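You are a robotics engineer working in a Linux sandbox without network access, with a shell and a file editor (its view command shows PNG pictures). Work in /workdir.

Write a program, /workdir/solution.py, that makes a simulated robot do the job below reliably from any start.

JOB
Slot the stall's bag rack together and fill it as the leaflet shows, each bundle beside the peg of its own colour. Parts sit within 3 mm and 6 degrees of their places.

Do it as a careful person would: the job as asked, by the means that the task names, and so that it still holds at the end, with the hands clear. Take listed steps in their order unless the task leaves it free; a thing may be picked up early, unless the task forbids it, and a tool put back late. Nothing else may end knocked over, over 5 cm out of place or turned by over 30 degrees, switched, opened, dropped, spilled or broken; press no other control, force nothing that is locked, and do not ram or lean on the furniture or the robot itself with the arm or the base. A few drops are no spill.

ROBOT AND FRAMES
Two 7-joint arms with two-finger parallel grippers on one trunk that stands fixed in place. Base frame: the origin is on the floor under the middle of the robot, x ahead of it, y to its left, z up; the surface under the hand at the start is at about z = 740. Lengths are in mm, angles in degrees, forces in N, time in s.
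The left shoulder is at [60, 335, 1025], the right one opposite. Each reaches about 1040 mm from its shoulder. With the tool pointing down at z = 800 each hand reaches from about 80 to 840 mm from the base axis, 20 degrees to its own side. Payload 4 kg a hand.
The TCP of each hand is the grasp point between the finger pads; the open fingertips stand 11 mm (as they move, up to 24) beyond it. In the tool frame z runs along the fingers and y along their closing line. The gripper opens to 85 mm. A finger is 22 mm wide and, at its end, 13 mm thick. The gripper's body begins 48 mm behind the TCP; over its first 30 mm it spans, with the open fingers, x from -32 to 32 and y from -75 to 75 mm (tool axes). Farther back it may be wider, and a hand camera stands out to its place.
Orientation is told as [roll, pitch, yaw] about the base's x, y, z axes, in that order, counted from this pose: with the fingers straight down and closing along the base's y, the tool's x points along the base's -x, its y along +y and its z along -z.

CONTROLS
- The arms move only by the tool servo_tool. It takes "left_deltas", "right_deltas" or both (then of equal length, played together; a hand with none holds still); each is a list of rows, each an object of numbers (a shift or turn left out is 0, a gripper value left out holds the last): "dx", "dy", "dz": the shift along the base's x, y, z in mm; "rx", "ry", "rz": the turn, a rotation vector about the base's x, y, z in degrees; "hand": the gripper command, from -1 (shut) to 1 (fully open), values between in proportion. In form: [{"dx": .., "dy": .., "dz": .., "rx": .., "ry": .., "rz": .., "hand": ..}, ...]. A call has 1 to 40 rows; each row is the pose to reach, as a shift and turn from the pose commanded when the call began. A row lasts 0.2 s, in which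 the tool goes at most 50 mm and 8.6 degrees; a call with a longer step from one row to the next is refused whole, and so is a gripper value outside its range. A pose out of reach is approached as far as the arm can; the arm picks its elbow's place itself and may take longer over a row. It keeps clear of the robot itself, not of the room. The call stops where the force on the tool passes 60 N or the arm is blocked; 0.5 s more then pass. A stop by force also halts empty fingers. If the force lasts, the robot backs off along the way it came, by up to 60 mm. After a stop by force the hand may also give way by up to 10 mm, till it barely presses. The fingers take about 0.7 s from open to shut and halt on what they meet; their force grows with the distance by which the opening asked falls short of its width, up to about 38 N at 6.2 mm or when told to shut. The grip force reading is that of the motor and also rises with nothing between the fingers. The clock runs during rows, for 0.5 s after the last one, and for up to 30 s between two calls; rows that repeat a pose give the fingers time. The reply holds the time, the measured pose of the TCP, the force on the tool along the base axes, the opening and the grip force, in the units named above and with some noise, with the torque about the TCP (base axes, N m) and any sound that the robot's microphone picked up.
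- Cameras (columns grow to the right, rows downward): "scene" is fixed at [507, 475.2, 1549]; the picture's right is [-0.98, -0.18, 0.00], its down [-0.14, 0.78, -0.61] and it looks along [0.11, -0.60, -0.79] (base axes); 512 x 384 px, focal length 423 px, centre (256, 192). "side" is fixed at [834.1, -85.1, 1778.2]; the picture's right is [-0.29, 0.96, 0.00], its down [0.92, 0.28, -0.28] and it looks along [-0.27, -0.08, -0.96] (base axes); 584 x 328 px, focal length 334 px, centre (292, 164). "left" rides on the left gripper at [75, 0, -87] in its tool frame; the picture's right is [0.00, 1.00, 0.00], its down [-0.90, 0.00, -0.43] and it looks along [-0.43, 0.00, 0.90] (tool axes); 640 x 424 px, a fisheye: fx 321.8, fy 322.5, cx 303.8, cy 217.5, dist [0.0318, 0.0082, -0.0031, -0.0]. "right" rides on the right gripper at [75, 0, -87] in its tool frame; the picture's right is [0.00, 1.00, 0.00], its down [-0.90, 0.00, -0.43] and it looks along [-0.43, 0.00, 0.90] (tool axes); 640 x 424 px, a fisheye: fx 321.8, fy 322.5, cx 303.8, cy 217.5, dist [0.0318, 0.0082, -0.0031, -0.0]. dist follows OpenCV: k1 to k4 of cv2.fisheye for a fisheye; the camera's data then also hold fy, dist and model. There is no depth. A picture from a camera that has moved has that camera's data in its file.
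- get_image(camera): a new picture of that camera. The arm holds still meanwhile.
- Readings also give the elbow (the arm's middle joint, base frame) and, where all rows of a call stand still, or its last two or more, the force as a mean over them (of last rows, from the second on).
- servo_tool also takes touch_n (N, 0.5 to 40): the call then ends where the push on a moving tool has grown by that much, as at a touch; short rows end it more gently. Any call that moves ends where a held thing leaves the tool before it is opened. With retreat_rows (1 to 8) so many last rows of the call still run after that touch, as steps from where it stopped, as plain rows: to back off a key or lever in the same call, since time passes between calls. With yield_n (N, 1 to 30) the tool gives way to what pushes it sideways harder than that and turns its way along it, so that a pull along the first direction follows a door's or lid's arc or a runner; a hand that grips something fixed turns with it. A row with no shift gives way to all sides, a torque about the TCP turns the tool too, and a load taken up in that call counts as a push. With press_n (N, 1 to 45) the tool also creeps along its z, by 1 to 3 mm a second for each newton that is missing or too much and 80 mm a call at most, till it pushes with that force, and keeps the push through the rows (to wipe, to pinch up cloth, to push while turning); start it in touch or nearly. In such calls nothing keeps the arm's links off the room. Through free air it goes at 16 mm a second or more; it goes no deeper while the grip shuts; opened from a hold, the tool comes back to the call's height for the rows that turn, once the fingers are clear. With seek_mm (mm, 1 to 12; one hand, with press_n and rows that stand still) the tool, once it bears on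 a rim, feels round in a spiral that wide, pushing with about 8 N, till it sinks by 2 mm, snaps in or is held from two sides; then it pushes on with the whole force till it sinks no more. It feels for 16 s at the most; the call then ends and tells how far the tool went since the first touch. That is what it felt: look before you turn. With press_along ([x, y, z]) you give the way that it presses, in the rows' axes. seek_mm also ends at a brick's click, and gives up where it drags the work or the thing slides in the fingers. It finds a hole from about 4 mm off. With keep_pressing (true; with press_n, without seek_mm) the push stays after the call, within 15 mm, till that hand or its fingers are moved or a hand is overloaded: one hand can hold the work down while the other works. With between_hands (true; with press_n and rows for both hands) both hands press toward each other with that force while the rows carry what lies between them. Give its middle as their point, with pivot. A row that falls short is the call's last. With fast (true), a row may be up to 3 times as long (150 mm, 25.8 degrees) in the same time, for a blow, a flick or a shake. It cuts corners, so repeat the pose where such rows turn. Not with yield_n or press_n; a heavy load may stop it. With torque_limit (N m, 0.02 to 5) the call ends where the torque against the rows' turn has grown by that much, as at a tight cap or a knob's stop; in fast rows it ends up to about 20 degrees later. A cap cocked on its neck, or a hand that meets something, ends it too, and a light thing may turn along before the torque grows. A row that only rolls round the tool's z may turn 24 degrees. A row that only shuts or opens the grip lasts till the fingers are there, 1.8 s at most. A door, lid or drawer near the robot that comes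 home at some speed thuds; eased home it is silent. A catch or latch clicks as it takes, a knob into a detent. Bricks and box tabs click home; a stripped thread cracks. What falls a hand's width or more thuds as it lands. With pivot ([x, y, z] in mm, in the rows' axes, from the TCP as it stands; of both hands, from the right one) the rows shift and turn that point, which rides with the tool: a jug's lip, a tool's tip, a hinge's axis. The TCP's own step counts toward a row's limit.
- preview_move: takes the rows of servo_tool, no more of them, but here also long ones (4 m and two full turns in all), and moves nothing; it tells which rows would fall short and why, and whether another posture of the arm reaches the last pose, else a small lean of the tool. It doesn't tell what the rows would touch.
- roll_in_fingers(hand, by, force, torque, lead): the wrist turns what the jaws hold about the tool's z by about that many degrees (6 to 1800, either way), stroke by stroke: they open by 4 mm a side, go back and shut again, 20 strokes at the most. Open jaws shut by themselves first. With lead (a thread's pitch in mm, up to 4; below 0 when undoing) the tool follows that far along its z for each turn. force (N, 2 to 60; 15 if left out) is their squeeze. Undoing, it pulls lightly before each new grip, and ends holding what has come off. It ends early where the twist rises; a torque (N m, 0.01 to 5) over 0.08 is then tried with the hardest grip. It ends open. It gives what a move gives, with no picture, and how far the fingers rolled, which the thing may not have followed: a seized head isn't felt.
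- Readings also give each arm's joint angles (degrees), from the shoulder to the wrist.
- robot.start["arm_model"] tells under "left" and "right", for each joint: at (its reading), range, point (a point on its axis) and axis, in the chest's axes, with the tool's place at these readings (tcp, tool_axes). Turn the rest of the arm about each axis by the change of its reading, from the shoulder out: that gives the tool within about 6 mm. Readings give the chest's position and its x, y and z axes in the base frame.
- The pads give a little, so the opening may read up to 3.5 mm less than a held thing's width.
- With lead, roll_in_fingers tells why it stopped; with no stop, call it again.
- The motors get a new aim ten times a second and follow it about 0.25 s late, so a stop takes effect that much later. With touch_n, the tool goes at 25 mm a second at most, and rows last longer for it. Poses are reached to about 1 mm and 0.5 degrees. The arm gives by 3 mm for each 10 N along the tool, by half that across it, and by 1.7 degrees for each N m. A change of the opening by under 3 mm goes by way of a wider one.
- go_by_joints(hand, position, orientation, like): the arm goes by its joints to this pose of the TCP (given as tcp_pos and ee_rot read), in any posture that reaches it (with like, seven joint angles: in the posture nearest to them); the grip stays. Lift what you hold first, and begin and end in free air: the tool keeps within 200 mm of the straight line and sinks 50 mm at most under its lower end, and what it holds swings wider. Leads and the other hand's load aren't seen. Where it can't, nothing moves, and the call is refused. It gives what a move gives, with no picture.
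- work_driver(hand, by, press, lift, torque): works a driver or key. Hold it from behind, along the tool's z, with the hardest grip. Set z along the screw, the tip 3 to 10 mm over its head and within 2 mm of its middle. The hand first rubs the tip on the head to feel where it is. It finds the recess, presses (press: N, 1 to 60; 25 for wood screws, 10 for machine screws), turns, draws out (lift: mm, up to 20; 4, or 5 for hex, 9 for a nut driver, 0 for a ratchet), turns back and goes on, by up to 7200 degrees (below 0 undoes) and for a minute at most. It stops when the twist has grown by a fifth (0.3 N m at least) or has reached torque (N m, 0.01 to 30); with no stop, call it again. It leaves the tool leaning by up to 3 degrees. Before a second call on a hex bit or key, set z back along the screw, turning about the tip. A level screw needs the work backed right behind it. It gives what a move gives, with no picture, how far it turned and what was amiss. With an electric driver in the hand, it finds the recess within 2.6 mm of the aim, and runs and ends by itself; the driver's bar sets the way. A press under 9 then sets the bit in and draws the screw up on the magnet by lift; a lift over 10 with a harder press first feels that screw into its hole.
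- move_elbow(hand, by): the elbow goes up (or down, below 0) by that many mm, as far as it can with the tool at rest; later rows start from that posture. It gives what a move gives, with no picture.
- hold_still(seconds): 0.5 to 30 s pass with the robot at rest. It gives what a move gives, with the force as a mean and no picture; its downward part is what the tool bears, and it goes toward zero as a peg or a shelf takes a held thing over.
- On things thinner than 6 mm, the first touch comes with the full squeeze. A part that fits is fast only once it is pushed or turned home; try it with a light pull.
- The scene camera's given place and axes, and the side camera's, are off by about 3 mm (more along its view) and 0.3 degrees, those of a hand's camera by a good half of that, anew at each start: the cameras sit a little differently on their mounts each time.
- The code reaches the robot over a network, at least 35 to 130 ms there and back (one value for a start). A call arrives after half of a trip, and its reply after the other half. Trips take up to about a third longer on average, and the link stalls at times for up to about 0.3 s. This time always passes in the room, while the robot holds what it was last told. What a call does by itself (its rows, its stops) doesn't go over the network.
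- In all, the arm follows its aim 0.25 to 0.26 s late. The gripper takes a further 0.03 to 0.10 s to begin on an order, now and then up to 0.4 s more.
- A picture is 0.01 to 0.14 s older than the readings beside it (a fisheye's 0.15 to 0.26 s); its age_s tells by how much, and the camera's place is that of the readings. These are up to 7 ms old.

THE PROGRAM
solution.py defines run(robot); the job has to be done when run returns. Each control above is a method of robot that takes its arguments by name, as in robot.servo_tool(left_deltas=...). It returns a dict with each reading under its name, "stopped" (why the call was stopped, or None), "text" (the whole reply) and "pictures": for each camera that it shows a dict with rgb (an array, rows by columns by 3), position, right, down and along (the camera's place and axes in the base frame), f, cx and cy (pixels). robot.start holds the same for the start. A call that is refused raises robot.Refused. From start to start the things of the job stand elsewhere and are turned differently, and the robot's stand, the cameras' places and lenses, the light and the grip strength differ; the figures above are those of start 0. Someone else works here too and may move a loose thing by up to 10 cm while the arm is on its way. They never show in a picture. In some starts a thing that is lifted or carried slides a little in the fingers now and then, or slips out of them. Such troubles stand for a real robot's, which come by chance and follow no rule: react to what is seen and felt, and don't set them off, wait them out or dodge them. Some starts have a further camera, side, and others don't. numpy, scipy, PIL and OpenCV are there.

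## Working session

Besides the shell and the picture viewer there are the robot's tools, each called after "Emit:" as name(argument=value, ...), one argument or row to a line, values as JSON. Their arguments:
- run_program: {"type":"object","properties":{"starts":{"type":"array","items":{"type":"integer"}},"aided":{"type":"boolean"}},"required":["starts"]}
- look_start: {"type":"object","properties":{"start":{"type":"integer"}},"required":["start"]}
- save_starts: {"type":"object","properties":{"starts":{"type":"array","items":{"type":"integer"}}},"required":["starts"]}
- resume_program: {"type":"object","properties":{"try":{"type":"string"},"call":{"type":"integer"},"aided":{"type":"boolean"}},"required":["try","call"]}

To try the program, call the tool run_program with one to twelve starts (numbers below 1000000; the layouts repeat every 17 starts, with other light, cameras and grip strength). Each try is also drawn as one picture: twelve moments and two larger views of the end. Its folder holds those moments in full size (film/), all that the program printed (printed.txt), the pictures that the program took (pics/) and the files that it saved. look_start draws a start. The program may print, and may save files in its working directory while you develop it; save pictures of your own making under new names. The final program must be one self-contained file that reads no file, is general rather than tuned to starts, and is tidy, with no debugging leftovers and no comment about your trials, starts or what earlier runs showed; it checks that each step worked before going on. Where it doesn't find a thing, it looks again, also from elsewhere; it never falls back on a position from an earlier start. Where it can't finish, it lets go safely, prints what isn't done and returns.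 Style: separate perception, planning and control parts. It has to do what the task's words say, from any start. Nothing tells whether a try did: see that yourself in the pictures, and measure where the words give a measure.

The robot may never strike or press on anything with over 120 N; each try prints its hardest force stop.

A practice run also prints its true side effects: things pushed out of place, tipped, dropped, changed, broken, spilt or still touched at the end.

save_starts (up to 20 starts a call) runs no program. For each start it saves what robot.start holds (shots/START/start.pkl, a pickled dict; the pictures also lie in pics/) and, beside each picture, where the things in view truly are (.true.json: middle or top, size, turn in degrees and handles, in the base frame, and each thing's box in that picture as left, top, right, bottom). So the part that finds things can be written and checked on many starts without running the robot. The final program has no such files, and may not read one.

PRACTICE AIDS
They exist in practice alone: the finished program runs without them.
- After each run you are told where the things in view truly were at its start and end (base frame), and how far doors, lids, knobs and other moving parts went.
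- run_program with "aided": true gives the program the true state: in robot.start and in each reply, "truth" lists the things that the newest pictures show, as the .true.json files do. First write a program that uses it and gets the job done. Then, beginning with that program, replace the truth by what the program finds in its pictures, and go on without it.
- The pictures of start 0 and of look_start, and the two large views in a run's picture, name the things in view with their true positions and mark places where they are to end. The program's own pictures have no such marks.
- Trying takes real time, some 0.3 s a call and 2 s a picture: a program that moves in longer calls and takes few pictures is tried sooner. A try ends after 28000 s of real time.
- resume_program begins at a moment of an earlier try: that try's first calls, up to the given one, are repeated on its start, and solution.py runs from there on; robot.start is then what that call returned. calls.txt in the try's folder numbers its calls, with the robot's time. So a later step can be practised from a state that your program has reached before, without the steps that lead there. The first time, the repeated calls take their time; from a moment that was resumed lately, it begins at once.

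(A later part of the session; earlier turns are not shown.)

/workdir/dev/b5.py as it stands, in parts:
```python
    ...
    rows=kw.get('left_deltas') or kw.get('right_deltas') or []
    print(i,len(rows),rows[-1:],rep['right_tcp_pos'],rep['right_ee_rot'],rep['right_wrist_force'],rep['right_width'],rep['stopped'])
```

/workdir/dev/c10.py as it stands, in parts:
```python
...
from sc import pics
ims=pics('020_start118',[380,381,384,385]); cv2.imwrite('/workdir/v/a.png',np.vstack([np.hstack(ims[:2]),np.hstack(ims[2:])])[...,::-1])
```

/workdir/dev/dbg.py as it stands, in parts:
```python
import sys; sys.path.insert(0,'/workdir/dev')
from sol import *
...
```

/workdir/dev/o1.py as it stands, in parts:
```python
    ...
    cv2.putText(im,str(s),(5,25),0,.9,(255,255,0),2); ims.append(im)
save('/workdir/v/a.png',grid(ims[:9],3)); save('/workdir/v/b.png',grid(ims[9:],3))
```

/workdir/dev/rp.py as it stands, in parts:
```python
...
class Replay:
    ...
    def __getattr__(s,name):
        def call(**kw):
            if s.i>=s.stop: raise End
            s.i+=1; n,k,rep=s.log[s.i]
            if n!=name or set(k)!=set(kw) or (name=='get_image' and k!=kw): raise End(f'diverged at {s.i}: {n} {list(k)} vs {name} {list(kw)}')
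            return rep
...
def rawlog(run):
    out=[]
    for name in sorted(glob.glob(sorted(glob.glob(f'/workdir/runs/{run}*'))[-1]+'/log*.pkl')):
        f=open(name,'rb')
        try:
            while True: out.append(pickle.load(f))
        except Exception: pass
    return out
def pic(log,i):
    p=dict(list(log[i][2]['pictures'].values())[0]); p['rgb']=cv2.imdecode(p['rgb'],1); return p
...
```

```bash
cd /workdir/dev; sed -n 90,140p rp.py; cat dbg.py | head -60; cat > /tmp/a1.py <<'E'
import sys; sys.path.insert(0,'/workdir/dev')
from rp import *
log=rawlog('023_start134')
for i in range(211,236):
    n,kw,rep=log[i]
    print(i,n,rep.get('right_tcp_pos'),rep.get('right_ee_rot'),rep.get('right_wrist_force'),rep.get('right_width'),{k:v for k,v in kw.items() if 'delta' not in k},(rep.get('stopped') or '')[:50])
    if n=='get_image':
        print('    ',[(t['name'][:7],np.round(t['centre'],1).tolist(),round(t.get('tilt',0),1)) for t in rep.get('truth',[]) if 'side' in t['name'] or 'base' in t['name']])
ims=[]
for i in (216,217,219,220,222,223,225,226,233,234):
    if log[i][0]=='get_image': 
        im=pic(log,i)['rgb'].copy(); cv2.putText(im,str(i),(5,20),0,.7,(255,255,0),2); ims.append(im)
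rows=[np.hstack(ims[k:k+2]) for k in range(0,len(ims),2)]
cv2.imwrite('/workdir/v/a.png',np.vstack(rows[:3])[...,::-1]); cv2.imwrite('/workdir/v/b.png',np.vstack(rows[3:])[...,::-1])
E
OMP_NUM_THREADS=1 python3 /tmp/a1.py
```

```text
        if k=='boxes': return Boxes(v[1],v[2])
        if k=='place': return Place(**{a:b for a,b in v[1].items() if a!='snug'})
        if k=='match': return Match(**v[1])
        if k=='shape': return SHAPES[v[1]]
        if k=='list': return [s.unpack(x,scene) for x in v[1]]
        return v[1]
    def scene(s,which='scene'):
        sc=Scene(); d=s.e[which]; sc.frames=dict(d['frames'])
        for p,(a,b,h) in zip(sc.parts,d['parts']): p.place=s.unpack(a,sc); p.seat=p.place if b[0]=='place' else None; p.held=h
        for p,l in zip(sc.parts,d.get('last',())): p.last=l
        return sc
    def load(s):
        sc=s.scene(); return sc,Observer(sc),[s.unpack(a,sc) for a in s.e['args']]
    def part(s):
        return next((Scene().parts[a[1]] for a in s.e['args'] if a[0]=='part'),None)
    def truth(s,part,near):
        ts=[t for k in (s.i-1,s.i) for t in tr(s.log,k,NAMES[part.shape.name]) if part.shape not in (PEG,BUNDLE) or part.colour in t['name']]
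        t=min(ts,key=lambda t:length(t['centre']-near),default=None)
        return t if t and length(t['centre']-near)<40 else None
def events(runs,*names):
    for run in runs.split():
        log=rawlog(run)
        for e in pickle.load(open(sorted(glob.glob(f'/workdir/runs/{run}*'))[-1]+'/events.pkl','rb')):
            if not names or e['name'] in names: yield Ev(log,e,run)
R10='010_start5 010_start0 010_start13 010_start2 010_start3 010_start12'
import sys; sys.path.insert(0,'/workdir/dev')
from sol import *
import sol, pickle, json, glob, time
from vw import grid, save, load
np.set_printoptions(precision=2,suppress=True,linewidth=200)
def draw(shot,items,k=2,blockers=Boxes(),crop=None,gamma=1):
    im=cv2.resize((255*(shot.rgb/255)**gamma).astype(np.uint8),None,fx=k,fy=k,interpolation=cv2.INTER_CUBIC)
    for it in items:
        shape,pose=it[:2]; col=it[2] if len(it)>2 else (0,255,255)
        l=edges_in_sight(shape,pose,shot,blockers)
        if not len(l): continue
        p,n,_=shot.edge_normals(apply(pose,l[:,:3]),l[:,3:]@pose[:3,:3].T)
        for a,b in zip((p+.5)*k-.5,n):
            t=np.array([b[1],-b[0]])*1.5
            cv2.line(im,tuple(((a-t)*16).astype(int)),tuple(((a+t)*16).astype(int)),col,1,cv2.LINE_AA,4)
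    if crop: im=im[int(crop[2]*k):int(crop[3]*k),int(crop[0]*k):int(crop[1]*k)]
    return im
def start(s): return pickle.load(open(f'/workdir/shots/{s}/start.pkl','rb'))
def truth(s):
    T={}
    for f in sorted(glob.glob(f'/workdir/shots/{s}/pics/*.true.json')):
        for t in json.load(open(f))['things']: T[(t['name'],tuple(t['centre']))]=t
    return list(T.values())
211 servo_tool [470.3, -61.1, 782.9] [-5.0, -9.8, 172.6] [0.1, -0.2, 1.1] 18.8 {} 
212 servo_tool [470.8, -59.2, 793.6] [-5.0, -9.8, 172.6] [0.1, -0.3, -0.3] 18.8 {'touch_n': 20.0} 
213 servo_tool [650.1, -103.5, 855.2] [0.1, 10.0, -89.5] [0.2, -1.2, 0.2] 18.8 {} 
214 servo_tool [649.9, -103.9, 854.9] [0.1, 10.0, -89.5] [0.0, -0.8, -0.9] 18.8 {} 
215 servo_tool [648.9, -103.5, 856.5] [0.1, 10.0, -89.5] [0.5, -0.5, 0.1] 18.8 {'touch_n': 8.0} 
216 get_image None None None None {'camera': 'right'} 
     [('rack ba', [638.0, 8.0, 751.0], 0), ('slotted', [625.0, -66.0, 782.0], 2), ('slotted', [625.0, 111.0, 782.0], 1)]
217 get_image None None None None {'camera': 'left'} 
     [('rack ba', [638.0, 8.0, 751.0], 0), ('slotted', [625.0, -66.0, 782.0], 2), ('slotted', [625.0, 111.0, 782.0], 1)]
218 servo_tool [648.2, -101.4, 854.6] [-0.1, 0.8, -89.9] [0.3, 0.2, -0.2] 18.8 {'touch_n': 8.0} 
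219 get_image None None None None {'camera': 'right'} 
     [('rack ba', [638.0, 8.0, 751.0], 0), ('slotted', [625.0, -66.0, 782.0], 2), ('slotted', [625.0, 111.0, 782.0], 1)]
220 get_image None None None None {'camera': 'left'} 
     [('rack ba', [638.0, 8.0, 751.0], 0), ('slotted', [625.0, -66.0, 782.0], 2), ('slotted', [625.0, 111.0, 782.0], 1)]
221 servo_tool [649.8, -96.5, 856.2] [-0.2, -6.0, -89.9] [-0.8, -0.2, 0.1] 18.8 {'touch_n': 8.0} 
222 get_image None None None None {'camera': 'right'} 
     [('rack ba', [638.0, 8.0, 751.0], 0), ('slotted', [625.0, -66.0, 782.0], 2), ('slotted', [625.0, 111.0, 782.0], 1)]
223 get_image None None None None {'camera': 'left'} 
     [('rack ba', [638.0, 8.0, 751.0], 0), ('slotted', [625.0, -66.0, 782.0], 2), ('slotted', [625.0, 111.0, 782.0], 1)]
224 servo_tool [650.0, -97.6, 821.7] [-0.2, -6.0, -89.9] [-0.4, 0.4, 0.2] 18.8 {'touch_n': 8.0} 
225 get_image None None None None {'camera': 'right'} 
     [('rack ba', [638.0, 8.0, 751.0], 0), ('slotted', [625.0, -66.0, 782.0], 2), ('slotted', [625.0, 111.0, 782.0], 1)]
226 get_image None None None None {'camera': 'left'} 
     [('rack ba', [638.0, 8.0, 751.0], 0), ('slotted', [625.0, -66.0, 782.0], 2), ('slotted', [625.0, 111.0, 782.0], 1)]
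227 servo_tool [649.3, -98.3, 813.0] [0.1, -5.5, -90.0] [0.2, 0.5, 0.1] 18.8 {'touch_n': 6.0} 
228 servo_tool [649.6, -96.9, 807.4] [0.1, -5.5, -90.1] [-0.7, 0.1, -2.0] 18.8 {'touch_n': 5.0} stopped in row 5 (right hand): the force on the to
229 servo_tool [647.3, -95.9, 804.7] [0.1, -5.5, -90.3] [0.7, 1.1, 0.1] 18.8 {'press_n': 11.0, 'press_along': [0, 0, -1], 'seek_mm': 3.0} stopped in row 3 (right hand): it sank and bears a
230 servo_tool [648.8, -95.8, 804.8] [0.1, -5.3, -91.1] [-0.9, -0.4, 0.3] 18.8 {'press_n': 11.0, 'press_along': [0, 0, -1], 'seek_mm': 3.0} stopped in row 3 (right hand): it sank and bears a
231 servo_tool [650.5, -96.1, 821.0] [0.0, -5.4, -91.1] [-0.3, 0.1, 0.0] 18.8 {'touch_n': 25.0} 
232 servo_tool [648.2, -96.8, 823.5] [0.1, -6.1, -89.8] [-0.4, -0.6, -0.6] 18.8 {'touch_n': 8.0} 
233 get_image None None None None {'camera': 'right'} 
     [('rack ba', [637.0, 8.0, 751.0], 0), ('slotted', [627.0, -65.0, 789.0], 4), ('slotted', [624.0, 112.0, 782.0], 2)]
234 get_image None None None None {'camera': 'left'} 
     [('rack ba', [637.0, 8.0, 751.0], 0), ('slotted', [627.0, -65.0, 789.0], 4), ('slotted', [624.0, 112.0, 782.0], 2)]
235 servo_tool [648.1, -96.8, 823.1] [0.1, -6.1, -89.8] [-0.8, 0.1, 0.7] 18.8 {'touch_n': 15.0} 
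```

View /workdir/v/a.png

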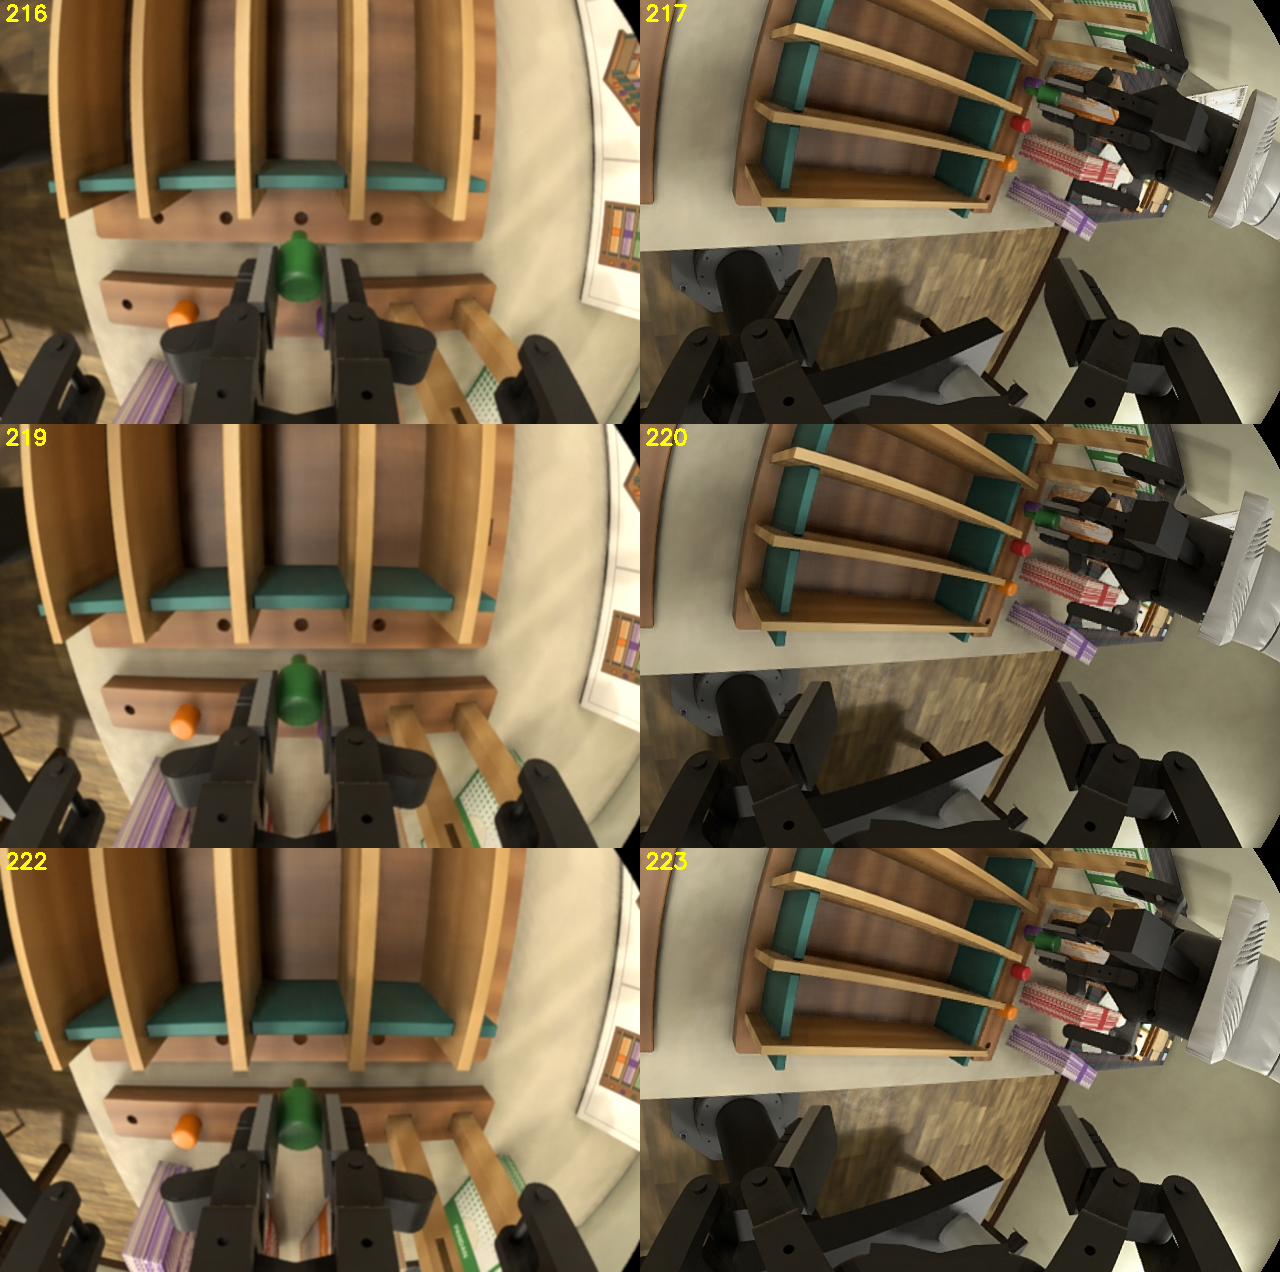

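View /workdir/v/b.png

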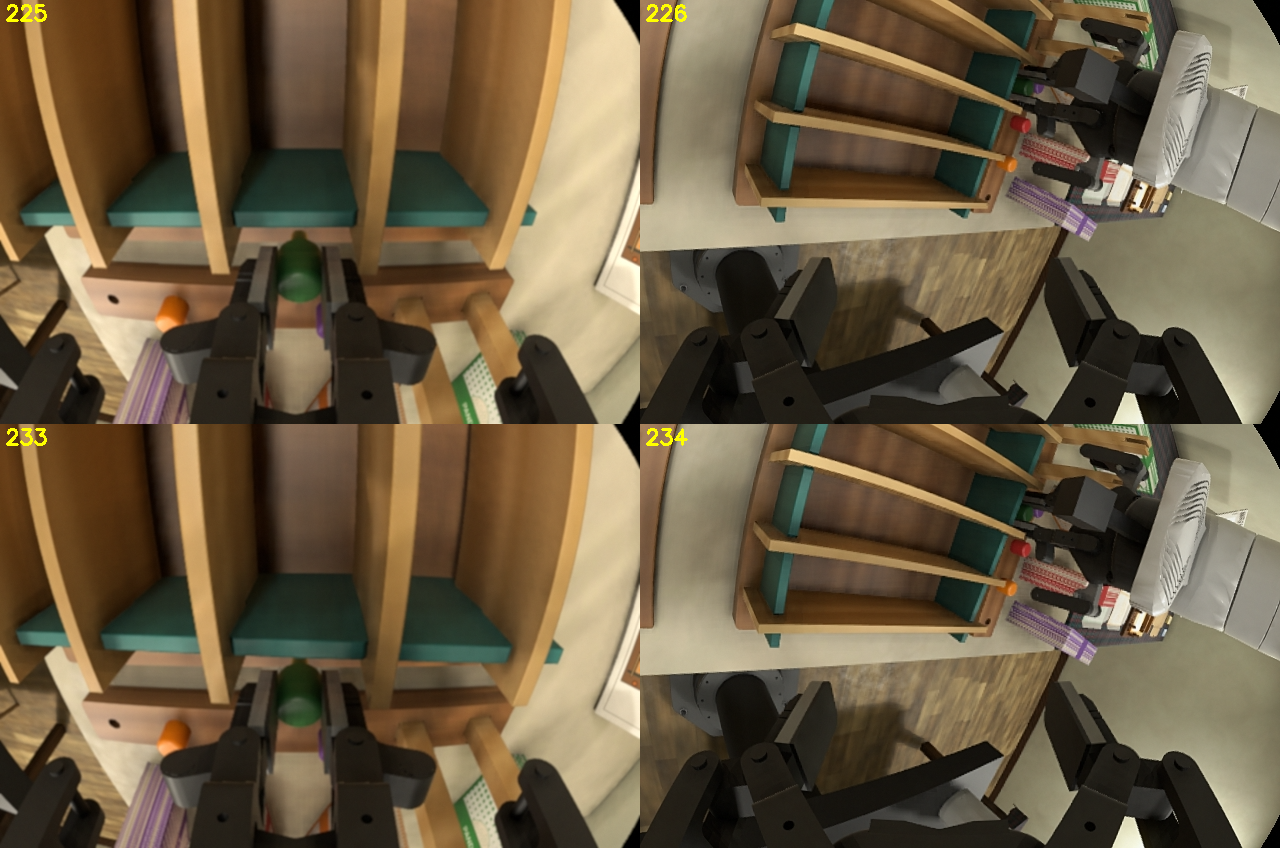

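```bash
cd /workdir; cat src/55_plan.py | head -400
```

```text
def route(arm, start, goal, body, obstacles, other_arm, spin):
    """A way up, across and down that keeps the body (boxes in the tool frame) clear, as three legs."""
    ends = np.array([start, goal])
    clear_ends, apart = body.gaps(ends, obstacles), min(40.0, arm.gaps(ends[:1], body, other_arm)[0] - 5)
    reach, strain = length(body.corners()[:, :2]).max(), min(0.0, arm.margin(start, strict=False) - 1)
    best, best_slack = None, -4.0
    for height in np.arange(min(start[2, 3], goal[2, 3]), 1140, 15.0):
        a, b = (shift(z=max(height - end[2, 3], 0)) @ end for end in ends)
        across = arm.between(a, b, np.linspace(0, 1, 41), spin)
        legs = [arm.pulled_in(leg) for leg in (line(start, a, 8), across, line(b, goal, 8))]
        path = np.concatenate(legs)
        needed = np.full(len(path), 24.0)
        for end, clear in zip(ends, clear_ends):
            strayed = length(place_of(path - end)[:, :2]) + reach * length(path[:, :3, 0] - end[:3, 0])
            needed = np.minimum(needed, clear - 1 + 0.4 * strayed)
        slack = (body.gaps(path, obstacles) - needed).min()
        if (slack > best_slack and arm.margin(path[8:-8], strict=False).min() > strain
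                and arm.gaps(path, body, other_arm).min() > apart):
            best, best_slack = legs, slack
            if slack >= 0:
                break
    return best


def eyes_round(target, away, slopes):
    """Points on rings above a target, at some angles from the vertical."""
    return np.array([apply(level(*target, azimuth) @ turn(Y, slope), away * Z)
                     for slope in slopes for azimuth in range(0, 360, 20)])


def poses_seeing(eye, target):
    """Tool poses that put the hand's camera at an eye point, with the target in view and clear of the fingers."""
    toward = swing(-Z, target - eye)
    turns = (Rotation.from_rotvec(np.repeat([[0.0], [0.35], [0.7], [1.0]], 18, 0) * toward, degrees=True)
             * Rotation.from_rotvec(np.tile(np.arange(0, 360, 20), 4)[:, None] * Z, degrees=True))
    poses = np.tile(np.eye(4), (len(turns), 1, 1))
    poses[:, :3, :3] = turns.as_matrix() @ DOWN[:3, :3]
    poses[:, :3, 3] = eye - poses[:, :3, :3] @ place_of(CAMERA_MOUNT)
    return poses[in_view(poses, target)]


def in_view(tools, target):
    cameras = tools @ CAMERA_MOUNT
    right, down, along = np.einsum('ni,nij->jn', target - place_of(cameras), cameras[:, :3, :3])
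    return (abs(right) < 0.5 * along) & (down > -0.42 * along) & (down < 0.03 * along)


def insight(shape, pose, eye, blockers, freedoms):
    """How firmly the edges that an eye sees pin down some of a thing's six freedoms (an information matrix)."""
    lines = shape.edges(apply(inv(pose), eye))
    lines = lines[~blockers.hide(eye, apply(pose, lines[:, :3]))]
    sight = lines[:, :3] - apply(inv(pose), eye)
    normals = np.cross(unit(sight), lines[:, 3:]) * (300 / length(sight))[:, None]
    rows = np.c_[normals, np.cross(lines[:, :3], normals) / shape.size.max() * 2][:, freedoms]
    return rows.T @ rows


# ======================================================================================================
# Planning: grasps and moves
# ======================================================================================================

def pinch(x, z, tilt=0.0, yaw=0.0, skew=0.0):
    """The tool's axes at a point of a part; with no turns it comes from above and closes along the part's y."""
    return shift(x, 0, z) @ turn(Z, yaw) @ turn(X, skew) @ turn(Y, tilt) @ DOWN


def usual(grasp):
    """Whether a grasp is from above, square and near the middle, as it takes to press a part home."""
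    x, _, z = apply(grasp, PAD_DEPTH * Z)
    return grasp[2, 2] < -0.55 and abs(grasp[2, 1]) < 0.07 and abs(x) < 50 and z > 0


class Grasps:
    """Ways to hold a kind of part at one width, as tool poses in its frame, and the turns that leave it the same.

    Each choice is a pinch, how far the fingertips go beyond it, and a cost.
    """

    def __init__(self, width, openings, play, choices, turns=(0, 180), rescue=False):
        self.width, self.openings, self.play, self.rescue = width, openings, play, rescue
        self.poses = np.array([pose @ shift(z=bite - finger_reach(width)) for pose, bite, _ in choices])
        self.costs = np.array([cost for _, _, cost in choices], float)
        self.symmetries = np.array([turn(Z, degrees) for degrees in turns])

    def only(self, pose, width):
        """The one grasp by which a part is held."""
        held = copy.copy(self)
        held.poses, held.costs, held.width = pose[None], np.zeros(1), width
        return held


def plate_grasps(shape, offsets):
    """Grasps on the top edge, best near the first offset, where the camera also sees the plate's end."""
    thickness, top = shape.size[1], shape.size[2] / 2
    return Grasps(thickness, (22.0, 30.0), 10.0,
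                  [(pinch(x, top - depth, tilt), 12, 0.04 * abs(x - offsets[0]) + abs(tilt - 2) / 12 + (24 - depth) / 3)
                   for x in offsets for depth in (24, 14, 12, 9, 6) for tilt in (0, -10, 10, -20, 20, -30, 30, -40, 40, 50)])


GRASPS = {
    SIDE: plate_grasps(SIDE, (-24, 0, 24)),
    WALL: plate_grasps(WALL, (-22, 0, 22)),
    SIGN: plate_grasps(SIGN, (-20, 0, 20, 40)),
    POST: Grasps(16.0, (28.0, 36.0), 10.0,
                 [(pinch(0, z, tilt, yaw), 12, 0.07 * abs(tilt) + (z - 44) / 3)
                  for z in (44, 54) for yaw in (0, 90) for tilt in range(-40, 51, 10)]),
    BUNDLE: Grasps(34.0, (41.0, 46.0, 54.0, 68.0), 5.0,
                   [(pinch(x, 57.5 - depth, tilt), 6, 0.06 * abs(x) + 0.08 * abs(tilt) + (28 - depth) ** 2 / 18)
                    for x in (0, -20, 20, -40, 40) for tilt in (0, -12, 12, -24, 24, 36) for depth in (16, 20, 24, 28)]),
    PEG: Grasps(19.0, (26.0, 32.0), 7.0,
                [(pinch(side * x, z, side * tilt), bite, cost) for side in (1, -1) for x, z, tilt, bite, cost in (
                    (0, 4, 0, 10, 0), (0, 4, 6, 10, 0), (0, 4, 10, 9, 0.2), (0, 3, 15, 8, 0.5), (4.5, 4, 0, 10, 0.7),
                    (4.5, 4, 5, 10, 0.7), (5.5, 5, -2.5, 9, 1.5), (0, 1, 30, 4, 2), (0, -0.4, 45, 1, 3),
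                    (0, 2.4, 60, 3.5, 3), (0, 3, 75, 5.5, 2), (0, 0, 90, 8, 1), (0, 5, 90, 8, 2), (0, -5, 90, 8, 2),
                    (0, -3, 105, 5.5, 2), (0, -2.4, 120, 3.5, 3), (0, 0.4, 135, 1, 3))], range(0, 360, 15))}


def all_round(width, openings, choices):
    """Grasps on a box, repeated on its opposite sides."""
    flips = [np.eye(4), *(turn(axis, 180) for axis in (X, Y, Z))]
    choices = [(flip @ pose, bite, cost) for flip in flips for pose, bite, cost in choices]
    return Grasps(width, openings, 10.0, choices, (0,), rescue=True)


def edge_grasps(shape, openings, depths, skews=(0,)):
    """Grasps across a flat thing's thickness, anywhere round its edge."""
    end, _, top = shape.size / 2
    spots = [(x, top, 0) for x in np.linspace(14 - end, end - 14, 9)] + [(end, z, 90) for z in (14 - top, 0, top - 14)]
    return all_round(shape.size[1], openings, [
        (shift(x, 0, z) @ turn(Y, side) @ pinch(0, 10 - depth, tilt, skew=skew), 10,
         0.03 * abs(x) + 0.05 * abs(tilt) + 0.3 * abs(skew) + 0.4 * (depths[0] - depth))
        for x, z, side in spots for depth in depths for tilt in (0, -25, 25, -50, 50) for skew in skews
        if not skew or (abs(x) < 40 and abs(tilt) < 30)])


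def face_grasps(shape):
    """Grasps across a plate's height, for one that lies on its face; the shallow ones keep the fingers off the table."""
    _, thickness, height = shape.size
    return all_round(height, (height + 9, 84.0), [
        (turn(X, 90) @ pinch(x, thickness / 2, tilt, skew=skew),
         thickness + beyond - 11 * np.sin(np.radians(abs(tilt))) + height / 2 * np.sin(np.radians(abs(skew))),
         4 + 0.03 * abs(x) + 0.25 * abs(tilt) + 0.4 * abs(skew) - 0.5 * beyond)
        for x in (-88, -76, -38, -20, 20, 38, 76, 88) for beyond in (-1, 7)
        for tilt, skew in ((0, 0), (-12, 0), (12, 0), (-24, 0), (24, 0), (0, -12), (0, 12))])


def post_grasps():
    """Grasps anywhere along a post; the shallow ones keep the fingers off the table that it lies on."""
    tilts = (0, 25, 45, 68, 90)
    bites = [(tilt, 0, 12) for tilt in tilts] + [(90, roll, 3) for roll in (-25, -12, 12, 25)]
    bites += [(tilt, 0, (7 - 11 * np.cos(np.radians(tilt))) / np.sin(np.radians(tilt))) for tilt in tilts[2:]]
    return all_round(16.0, (26.0, 36.0), [
        (pinch(0, z, side * tilt, yaw + roll), bite, 0.02 * abs(z - 30) + 0.3 * (12 - bite) + 0.2 * abs(roll))
        for tilt, roll, bite in bites for side in (1, -1) for z in (66, 58, 44, 30, 10) for yaw in (0, 90)])


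def peg_grasps(width, openings, choices):
    """Grasps on a peg from any side, each given by its height along the peg, its tilt, its bite and its cost."""
    return Grasps(width, openings, 7.0, [(pinch(0, z, side * tilt), bite, cost) for z, tilt, bite, cost in choices
                                         for side in (1, -1)], range(0, 360, 15), rescue=True)


def by_stem(part, grasp):
    return part.shape is PEG and apply(grasp, PAD_DEPTH * Z)[2] < -PEG.HALF


def snatches(peg, rack):
    """Grasps from above on a peg at a pose, with the fingers turned any way; as they shut they turn it to suit them."""
    axis, choices = peg[:3, 2], {}
    stances = [(0, 0, aside) for aside in np.arange(-9, 10, 1.5)] + [
        (*lean, aside) for lean in ((-15, 0), (15, 0), (-30, 0), (30, 0), (0, -15), (0, 15)) for aside in (0, -5, 5)]
    for yaw, (tilt, skew, aside), bite in itertools.product(yaw_of(rack) + np.arange(0, 360, 15), stances, (7, 2)):
        tool = shift(*place_of(peg)) @ turn(Z, yaw) @ pinch(aside, 0, tilt, skew=skew)
        along = tool[:3, 1] @ axis
        across = np.sqrt(max(1 - along ** 2, 0))
        ends = np.outer((1, -1), (PEG.HALF * abs(along) + PEG.RADIUS * across, PEG.STEM_RADIUS * across)) + (0, PEG.TIP * along)
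        cost = np.ptp(ends) / 5 + (abs(tilt) + 2 * abs(skew)) / 15 + abs(aside) / 3 + (7 - bite) / 2
        choices.setdefault(4 * round(np.ptp(ends) / 4) + 8.0, []).append(
            (inv(peg) @ tool @ shift(y=(ends.max() + ends.min()) / 2), bite, cost))
    return [Grasps(0.0, (opening,), 10.0, some, (0,), rescue=True) for opening, some in choices.items()]


def nudges(shape, pose, way, others, drag):
    """Clear poses of the shut fingers just behind a part that is to go some way, or just above it to drag it."""
    body, hand = shape.boxes.at(pose), gripper_boxes(0, APPROACH)
    tips, toward = gripper_boxes(0).near(20 * Z, 5), -Z if drag else way
    leans = np.array([turn(lean) @ turn(Z, yaw) @ DOWN @ shift(z=-finger_reach(0)) for yaw in range(0, 360, 90)
                      for lean in (0 * X, -15 * X, 15 * X, -30 * X, 30 * X, -20 * Y, 15 * Y)])
    offsets = ((0, 6), (0, -6, 6), (2, 5)) if drag else ((-20, -14, -4), (0, -7, 7, -14, 14), (-8, -4, -1, 2, 5))
    spots = []
    for aim in apply(pose, np.outer((0, -0.38, 0.38), shape.size * (shape.size == shape.size.max()))):
        if shape is not PEG and length(np.cross(aim - place_of(pose), toward)) > 45 or not spots:
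            touch = aim - 300 * toward * (1 - body.entries(aim - 300 * toward, aim[None])[0])
            spots += [level(*touch, np.degrees(np.arctan2(way[1], way[0]))) @ shift(*by) for by in itertools.product(*offsets)]
    starts = (np.array(spots)[:, None] @ leans).reshape(-1, 4, 4)
    starts = starts[tips.gaps(shift(*(7 if drag else RUN_UP) * toward) @ starts, body, 0.0) < -min(shape.size.min() / 2, 3.5)]
    for boxes in (tips, hand):
        starts = starts[boxes.gaps(starts, body + others, 2.0) > 1]
    return starts[::len(starts) // 120 + 1]


# Grasps for parts that have fallen, or that the usual ones do not reach.
RESCUES = {shape: [edge_grasps(shape, (16.0, 24.0), (22, 13)), face_grasps(shape)] for shape in (SIDE, WALL, SIGN)}
RESCUES |= {BUNDLE: [edge_grasps(BUNDLE, (41.0, 46.0, 54.0, 68.0), (28, 18), (0, -12, 12, -21, 21))],
            POST: [post_grasps()]}
STEM_GRASPS = peg_grasps(8.0, (18.0, 26.0), ((-24, 90, 8, 0), (-27, 75, 7, 3), (-25, 105, 7, 1), (-25, 120, 6, 1),
                                             (-23, 150, 5, 1), (-22, 180, 8, 0), (-22, 180, 5, 2)))
RESCUES[PEG] = [STEM_GRASPS, peg_grasps(19.0, (26.0, 32.0), ((5, 90, 8, 0), (1, 90, 8, 1), (10, 90, 8, 2), (4, 75, 5.5, 1),
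                                                            (3, 60, 3.5, 2), (3, 105, 5.5, 2), (4, 30, 5, 2), (4, 0, 9, 0)))]

# Poses in mid-air, above the rack, among which one is sought where both hands can hold a part.
MEETINGS = (np.array([level(x, 0, TABLE + z, yaw) @ turn(X, lean) for x in (440, 520, 600) for z in (260, 320)
                      for yaw in (0, -25, 25, -50, 50) for lean in (0, -25, 25)])[:, None]
            @ np.array([turn(Y, roll) for roll in range(0, 360, 15)])).reshape(-1, 4, 4)
APPROACH, MEETING_APPROACH, RUN_UP = 70.0, 130.0, 14.0


def clearance_cost(gaps):
    return np.where(gaps > 0, 10 / np.maximum(gaps, 1.5) - 1 + 12 * np.maximum(1.5 - gaps, 0), np.inf)


@dataclass
class Option:
    """One end of a move: the part's pose as gripped (in the frame of its place), the opening and any drop."""
    local: np.ndarray
    opening: float
    drop: float


@dataclass
class Move:
    """A part's way to its next place; with no pick it is held already, with no target it is only taken up."""
    part: Part
    arm: Arm
    grasp: np.ndarray
    width: float
    cost: float
    pick: Option = None
    target: Place = None
    put: Option = None
    offer: np.ndarray = None          # the other hand's pose, if the part is taken from it
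    slide: np.ndarray = None          # the fingers' way, if the part is not gripped but slid along
    drag: bool = False                # they then press on its top, and do not push from behind


def cheapest(moves):
    return min((move for move in moves if np.isfinite(move.cost)), key=lambda move: move.cost, default=None)


def cost_of(chain):
    return sum(move.cost + 12 for move in chain) if chain else np.inf


class Planner:
    """Chooses hands, grasps and stops on the way for the scene as it is known."""
    MOST_TRIES = 12

    def __init__(self, scene, arms):
        self.scene, self.arms = scene, arms
        self.failures = {(part, arm): [] for part in scene.parts for arm in arms}
        self.blocked = []             # tool poses on the way to which the hand has met something

    def failed(self, move):
        self.failures[move.part, move.arm].append(move)

    def tries(self, part):
        return sum(len(self.failures[part, arm]) for arm in self.arms)

    def wear(self, part, arm, poses):
        """A cost for grasps near those that have failed, so that the next try is made another way."""
        changes = [poses - move.grasp for move in self.failures[part, arm]]
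        return sum(4 * np.exp(-(length(place_of(change)) / 25) ** 2 - (length(change[:, :3, 2]) / 0.4) ** 2)
                   for change in changes)

    def variants(self, part, place, picking):
        """The part's poses in the grip at a place, with their costs and drops.

        The closing fingers can tip a plate within its slot. A bundle can be tipped in its bay, so that a finger fits
        between it and its neighbour; else it is let go a little above its seat, and must then be held near its middle.
        """
        shape, local = part.shape, place.local
        if picking and place.frame == 'stand':
            pivot = shift(z=7 - shape.size[2] / 2)
            foot = level(*place_of(local @ pivot), yaw_of(local))
            return [(foot @ turn(X, lean) @ inv(pivot), abs(lean), 0.0) for lean in (0, -2.5, 2.5, -4.5, 4.5)]
        if picking or shape is not BUNDLE or not place.depth:
            return [(local, 0.0, 0.0)]
        edges = [(shift(*shape.size / 2 * (0, side, -1)), -2.5 * side) for side in (1, -1)]
        return ([(local, 0.0, 0.0)] + [(local @ edge @ turn(X, lean) @ inv(edge), 1.0, 0.0) for edge, lean in edges]
                + [(local, 2 + 0.5 * drop, drop) for drop in np.arange(9.0, 40.0, 3.0)])

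    def options(self, part, place, arm, picking, ignored=(), grasps=None):
        """For each of some grasps, the cost of its best use at a place (or infinity), and that use."""
        grasps, frame = grasps or GRASPS[part.shape], self.scene.frames[place.frame]
        rescue = grasps.rescue
        variants = [(pose @ turned, cost, drop) for turned in grasps.symmetries
                    for pose, cost, drop in ([(place.local, 0.0, 0.0)] if rescue else self.variants(part, place, picking))]
        tools = np.array([shift(z=drop) @ frame @ local for local, _, drop in variants])[:, None] @ grasps.poses
        margins = np.minimum(arm.margin(tools), arm.margin(shift(z=place.depth + 12) @ tools))
        if rescue:
            margins = np.minimum(margins, arm.margin(tools @ shift(z=-APPROACH)))
        margins[arm.margin(arm.pulled_in(shift(z=place.depth + 60) @ tools), strict=False) < 0] = 0
        costs = (np.array([cost for _, cost, _ in variants])[:, None] + 0.08 * np.maximum(45 - margins, 0)
                 + 0.03 * np.maximum(angle(tools[..., :3, 2], -Z) - 45, 0) + 0.01 * np.maximum(-arm.sign * tools[..., 1, 3], 0))
        flattest = 0.1 if rescue else -0.94 if part.shape is PEG and not picking else -0.3
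        costs += np.outer([drop > 0 for _, _, drop in variants], 0.45 * abs(apply(grasps.poses, [PAD_DEPTH * Z])[:, 0, 0]))
        costs[(margins < 1) | (tools[..., 2, 2] > flattest)] = np.inf
        for pose in self.blocked if rescue else ():
            costs[(length(place_of(tools - pose)) < 15) & (length((tools - pose)[..., :3, 2]) < 0.2)
                  & (abs(tools[..., :3, 1] @ pose[:3, 1]) > 0.95)] = np.inf
        others = self.scene.obstacles([part, *ignored]).near(place_of(self.scene.pose(place)), 420)
        live = np.isfinite(costs)
        costs[live] += clearance_cost(gripper_boxes(grasps.width).gaps(tools[live], others, 10.0))
        live = np.isfinite(costs)
        itself = part.shape.boxes.at(self.scene.pose(place)) if picking and part.shape is not PEG else Boxes()
        widths = np.array(grasps.openings if picking else [grasps.width + grasps.play])
        gaps = np.array([np.minimum(gripper_boxes(width, APPROACH * rescue).gaps(tools[live], others + itself, 10.0),
                                    (width - grasps.width) / 2 if picking else 10.0) for width in widths])
        openings = np.zeros(costs.shape)
        openings[live] = widths[gaps.argmax(0)]
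        costs[live] += clearance_cost(gaps.max(0))
        best = costs.argmin(0)
        return costs.min(0), [Option(variants[v][0], openings[v, g], variants[v][2]) for g, v in enumerate(best)]

    def moves(self, part, stops, ignored=()):
        """The cheapest chain of moves that takes a part to one of the last stops, by way of the earlier ones.

        The stops are given as lists of places; the search takes in one more list at a time, from the last.
        """
        grasps = GRASPS[part.shape]

        @cache
        def at(place, arm, picking):
            return self.options(part, place, arm, picking, ignored)

        def hop(source, target):
            found = []
            for arm in self.arms:
                pick_costs, picks = at(source, arm, True)
                if np.isfinite(pick_costs).any():
                    put_costs, puts = at(target, arm, False)
                    costs = pick_costs + put_costs + grasps.costs + self.wear(part, arm, grasps.poses)
                    g = costs.argmin()
                    found.append(Move(part, arm, grasps.poses[g], grasps.width, costs[g], picks[g], target, puts[g]))
            return cheapest(found)

        def best_chain(source, onward):
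            return min(([move, *rest] for target, rest in onward if (move := hop(source, target))),
                       key=cost_of, default=None)

        if part.place.awry or not any(np.isfinite(at(part.place, arm, True)[0]).any() for arm in self.arms):
            return self.rescue(part, ignored, False)
        onward = [(place, []) for place in stops[-1]]
        for places in stops[-2::-1]:
            if (chain := best_chain(part.place, onward)) and cost_of(chain) < 45:
                return chain
            onward += [(place, chain) for place in places if (chain := best_chain(place, onward))]
        stored = part.place.frame in ('bar', 'stand') and part.place.depth > 6 and self.scene.pose(part.place)[2, 2] > 0.97
        return best_chain(part.place, onward) or self.rescue(part, ignored, stored)

    def rescues(self, part):
        """The grasps for a fallen part; those with no width leave it unknown how the part is then held."""
        scene = self.scene
        return RESCUES[part.shape] + (snatches(scene.pose(part.place), scene.frames['rack']) if part.shape is PEG else [])

    def rescue(self, part, ignored, stored):
        """A chain that takes a part up by any grasp from which there is a way on, or else snatches it.

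        For a part that is well stored already, only a way to its seat is of any use.
        """
        found = []
        for grasps, arm in itertools.product(self.rescues(part), self.arms):
            costs, picks = self.options(part, part.place, arm, True, ignored, grasps)
            costs += grasps.costs + self.wear(part, arm, grasps.poses)
            costs += [100 if not grasps.width else 0 if usual(pose) else 6 for pose in grasps.poses]
            found += [Move(part, arm, grasps.poses[g], grasps.width, costs[g], picks[g])
                      for g in np.flatnonzero(np.isfinite(costs))]
        (seats, stops), best = self.destinations(part) if found else ([], []), None
        for move in sorted((move for move in found if move.width), key=lambda move: move.cost)[:60]:
            if best and best[1].cost < 60 and move.cost > best[0].cost + 3:
                break
            if onward := self.onward(part, move.arm, move.grasp, move.width, places=(seats, [] if stored else stops)):
                to_rack = not onward.target or onward.target.frame == 'rack'
                onward.cost += 50 * (part.shape not in (BUNDLE, PEG) and part in self.scene.due() and not to_rack)
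                best = min(best, [move, onward], key=cost_of)
        snatch = cheapest(move for move in found if not move.width and not stored)
        return best or (snatch and [snatch])

    def slides(self, part):
        """The free ways along which a part could be slid, each with the more cost the less it opens the part up."""
        scene, pose = self.scene, self.scene.pose(part.place)
        body, others = part.shape.boxes.at(pose), scene.obstacles([part]).near(place_of(pose), 450)
        tools = [(gripper_boxes(grasps.openings[0]), (pose @ grasps.poses)[(pose @ grasps.poses)[:, 2, 2] < -0.5])
                 for grasps in self.rescues(part)]
        stride = sum(len(poses) for _, poses in tools) // 150 + 1
        lengthwise = yaw_of(pose @ turn(Y, 90 * (part.shape in (PEG, POST))))
        runs = np.arange(0.0, 50 + 0.8 * part.shape.size.max(), 5.0)
        found = []
```

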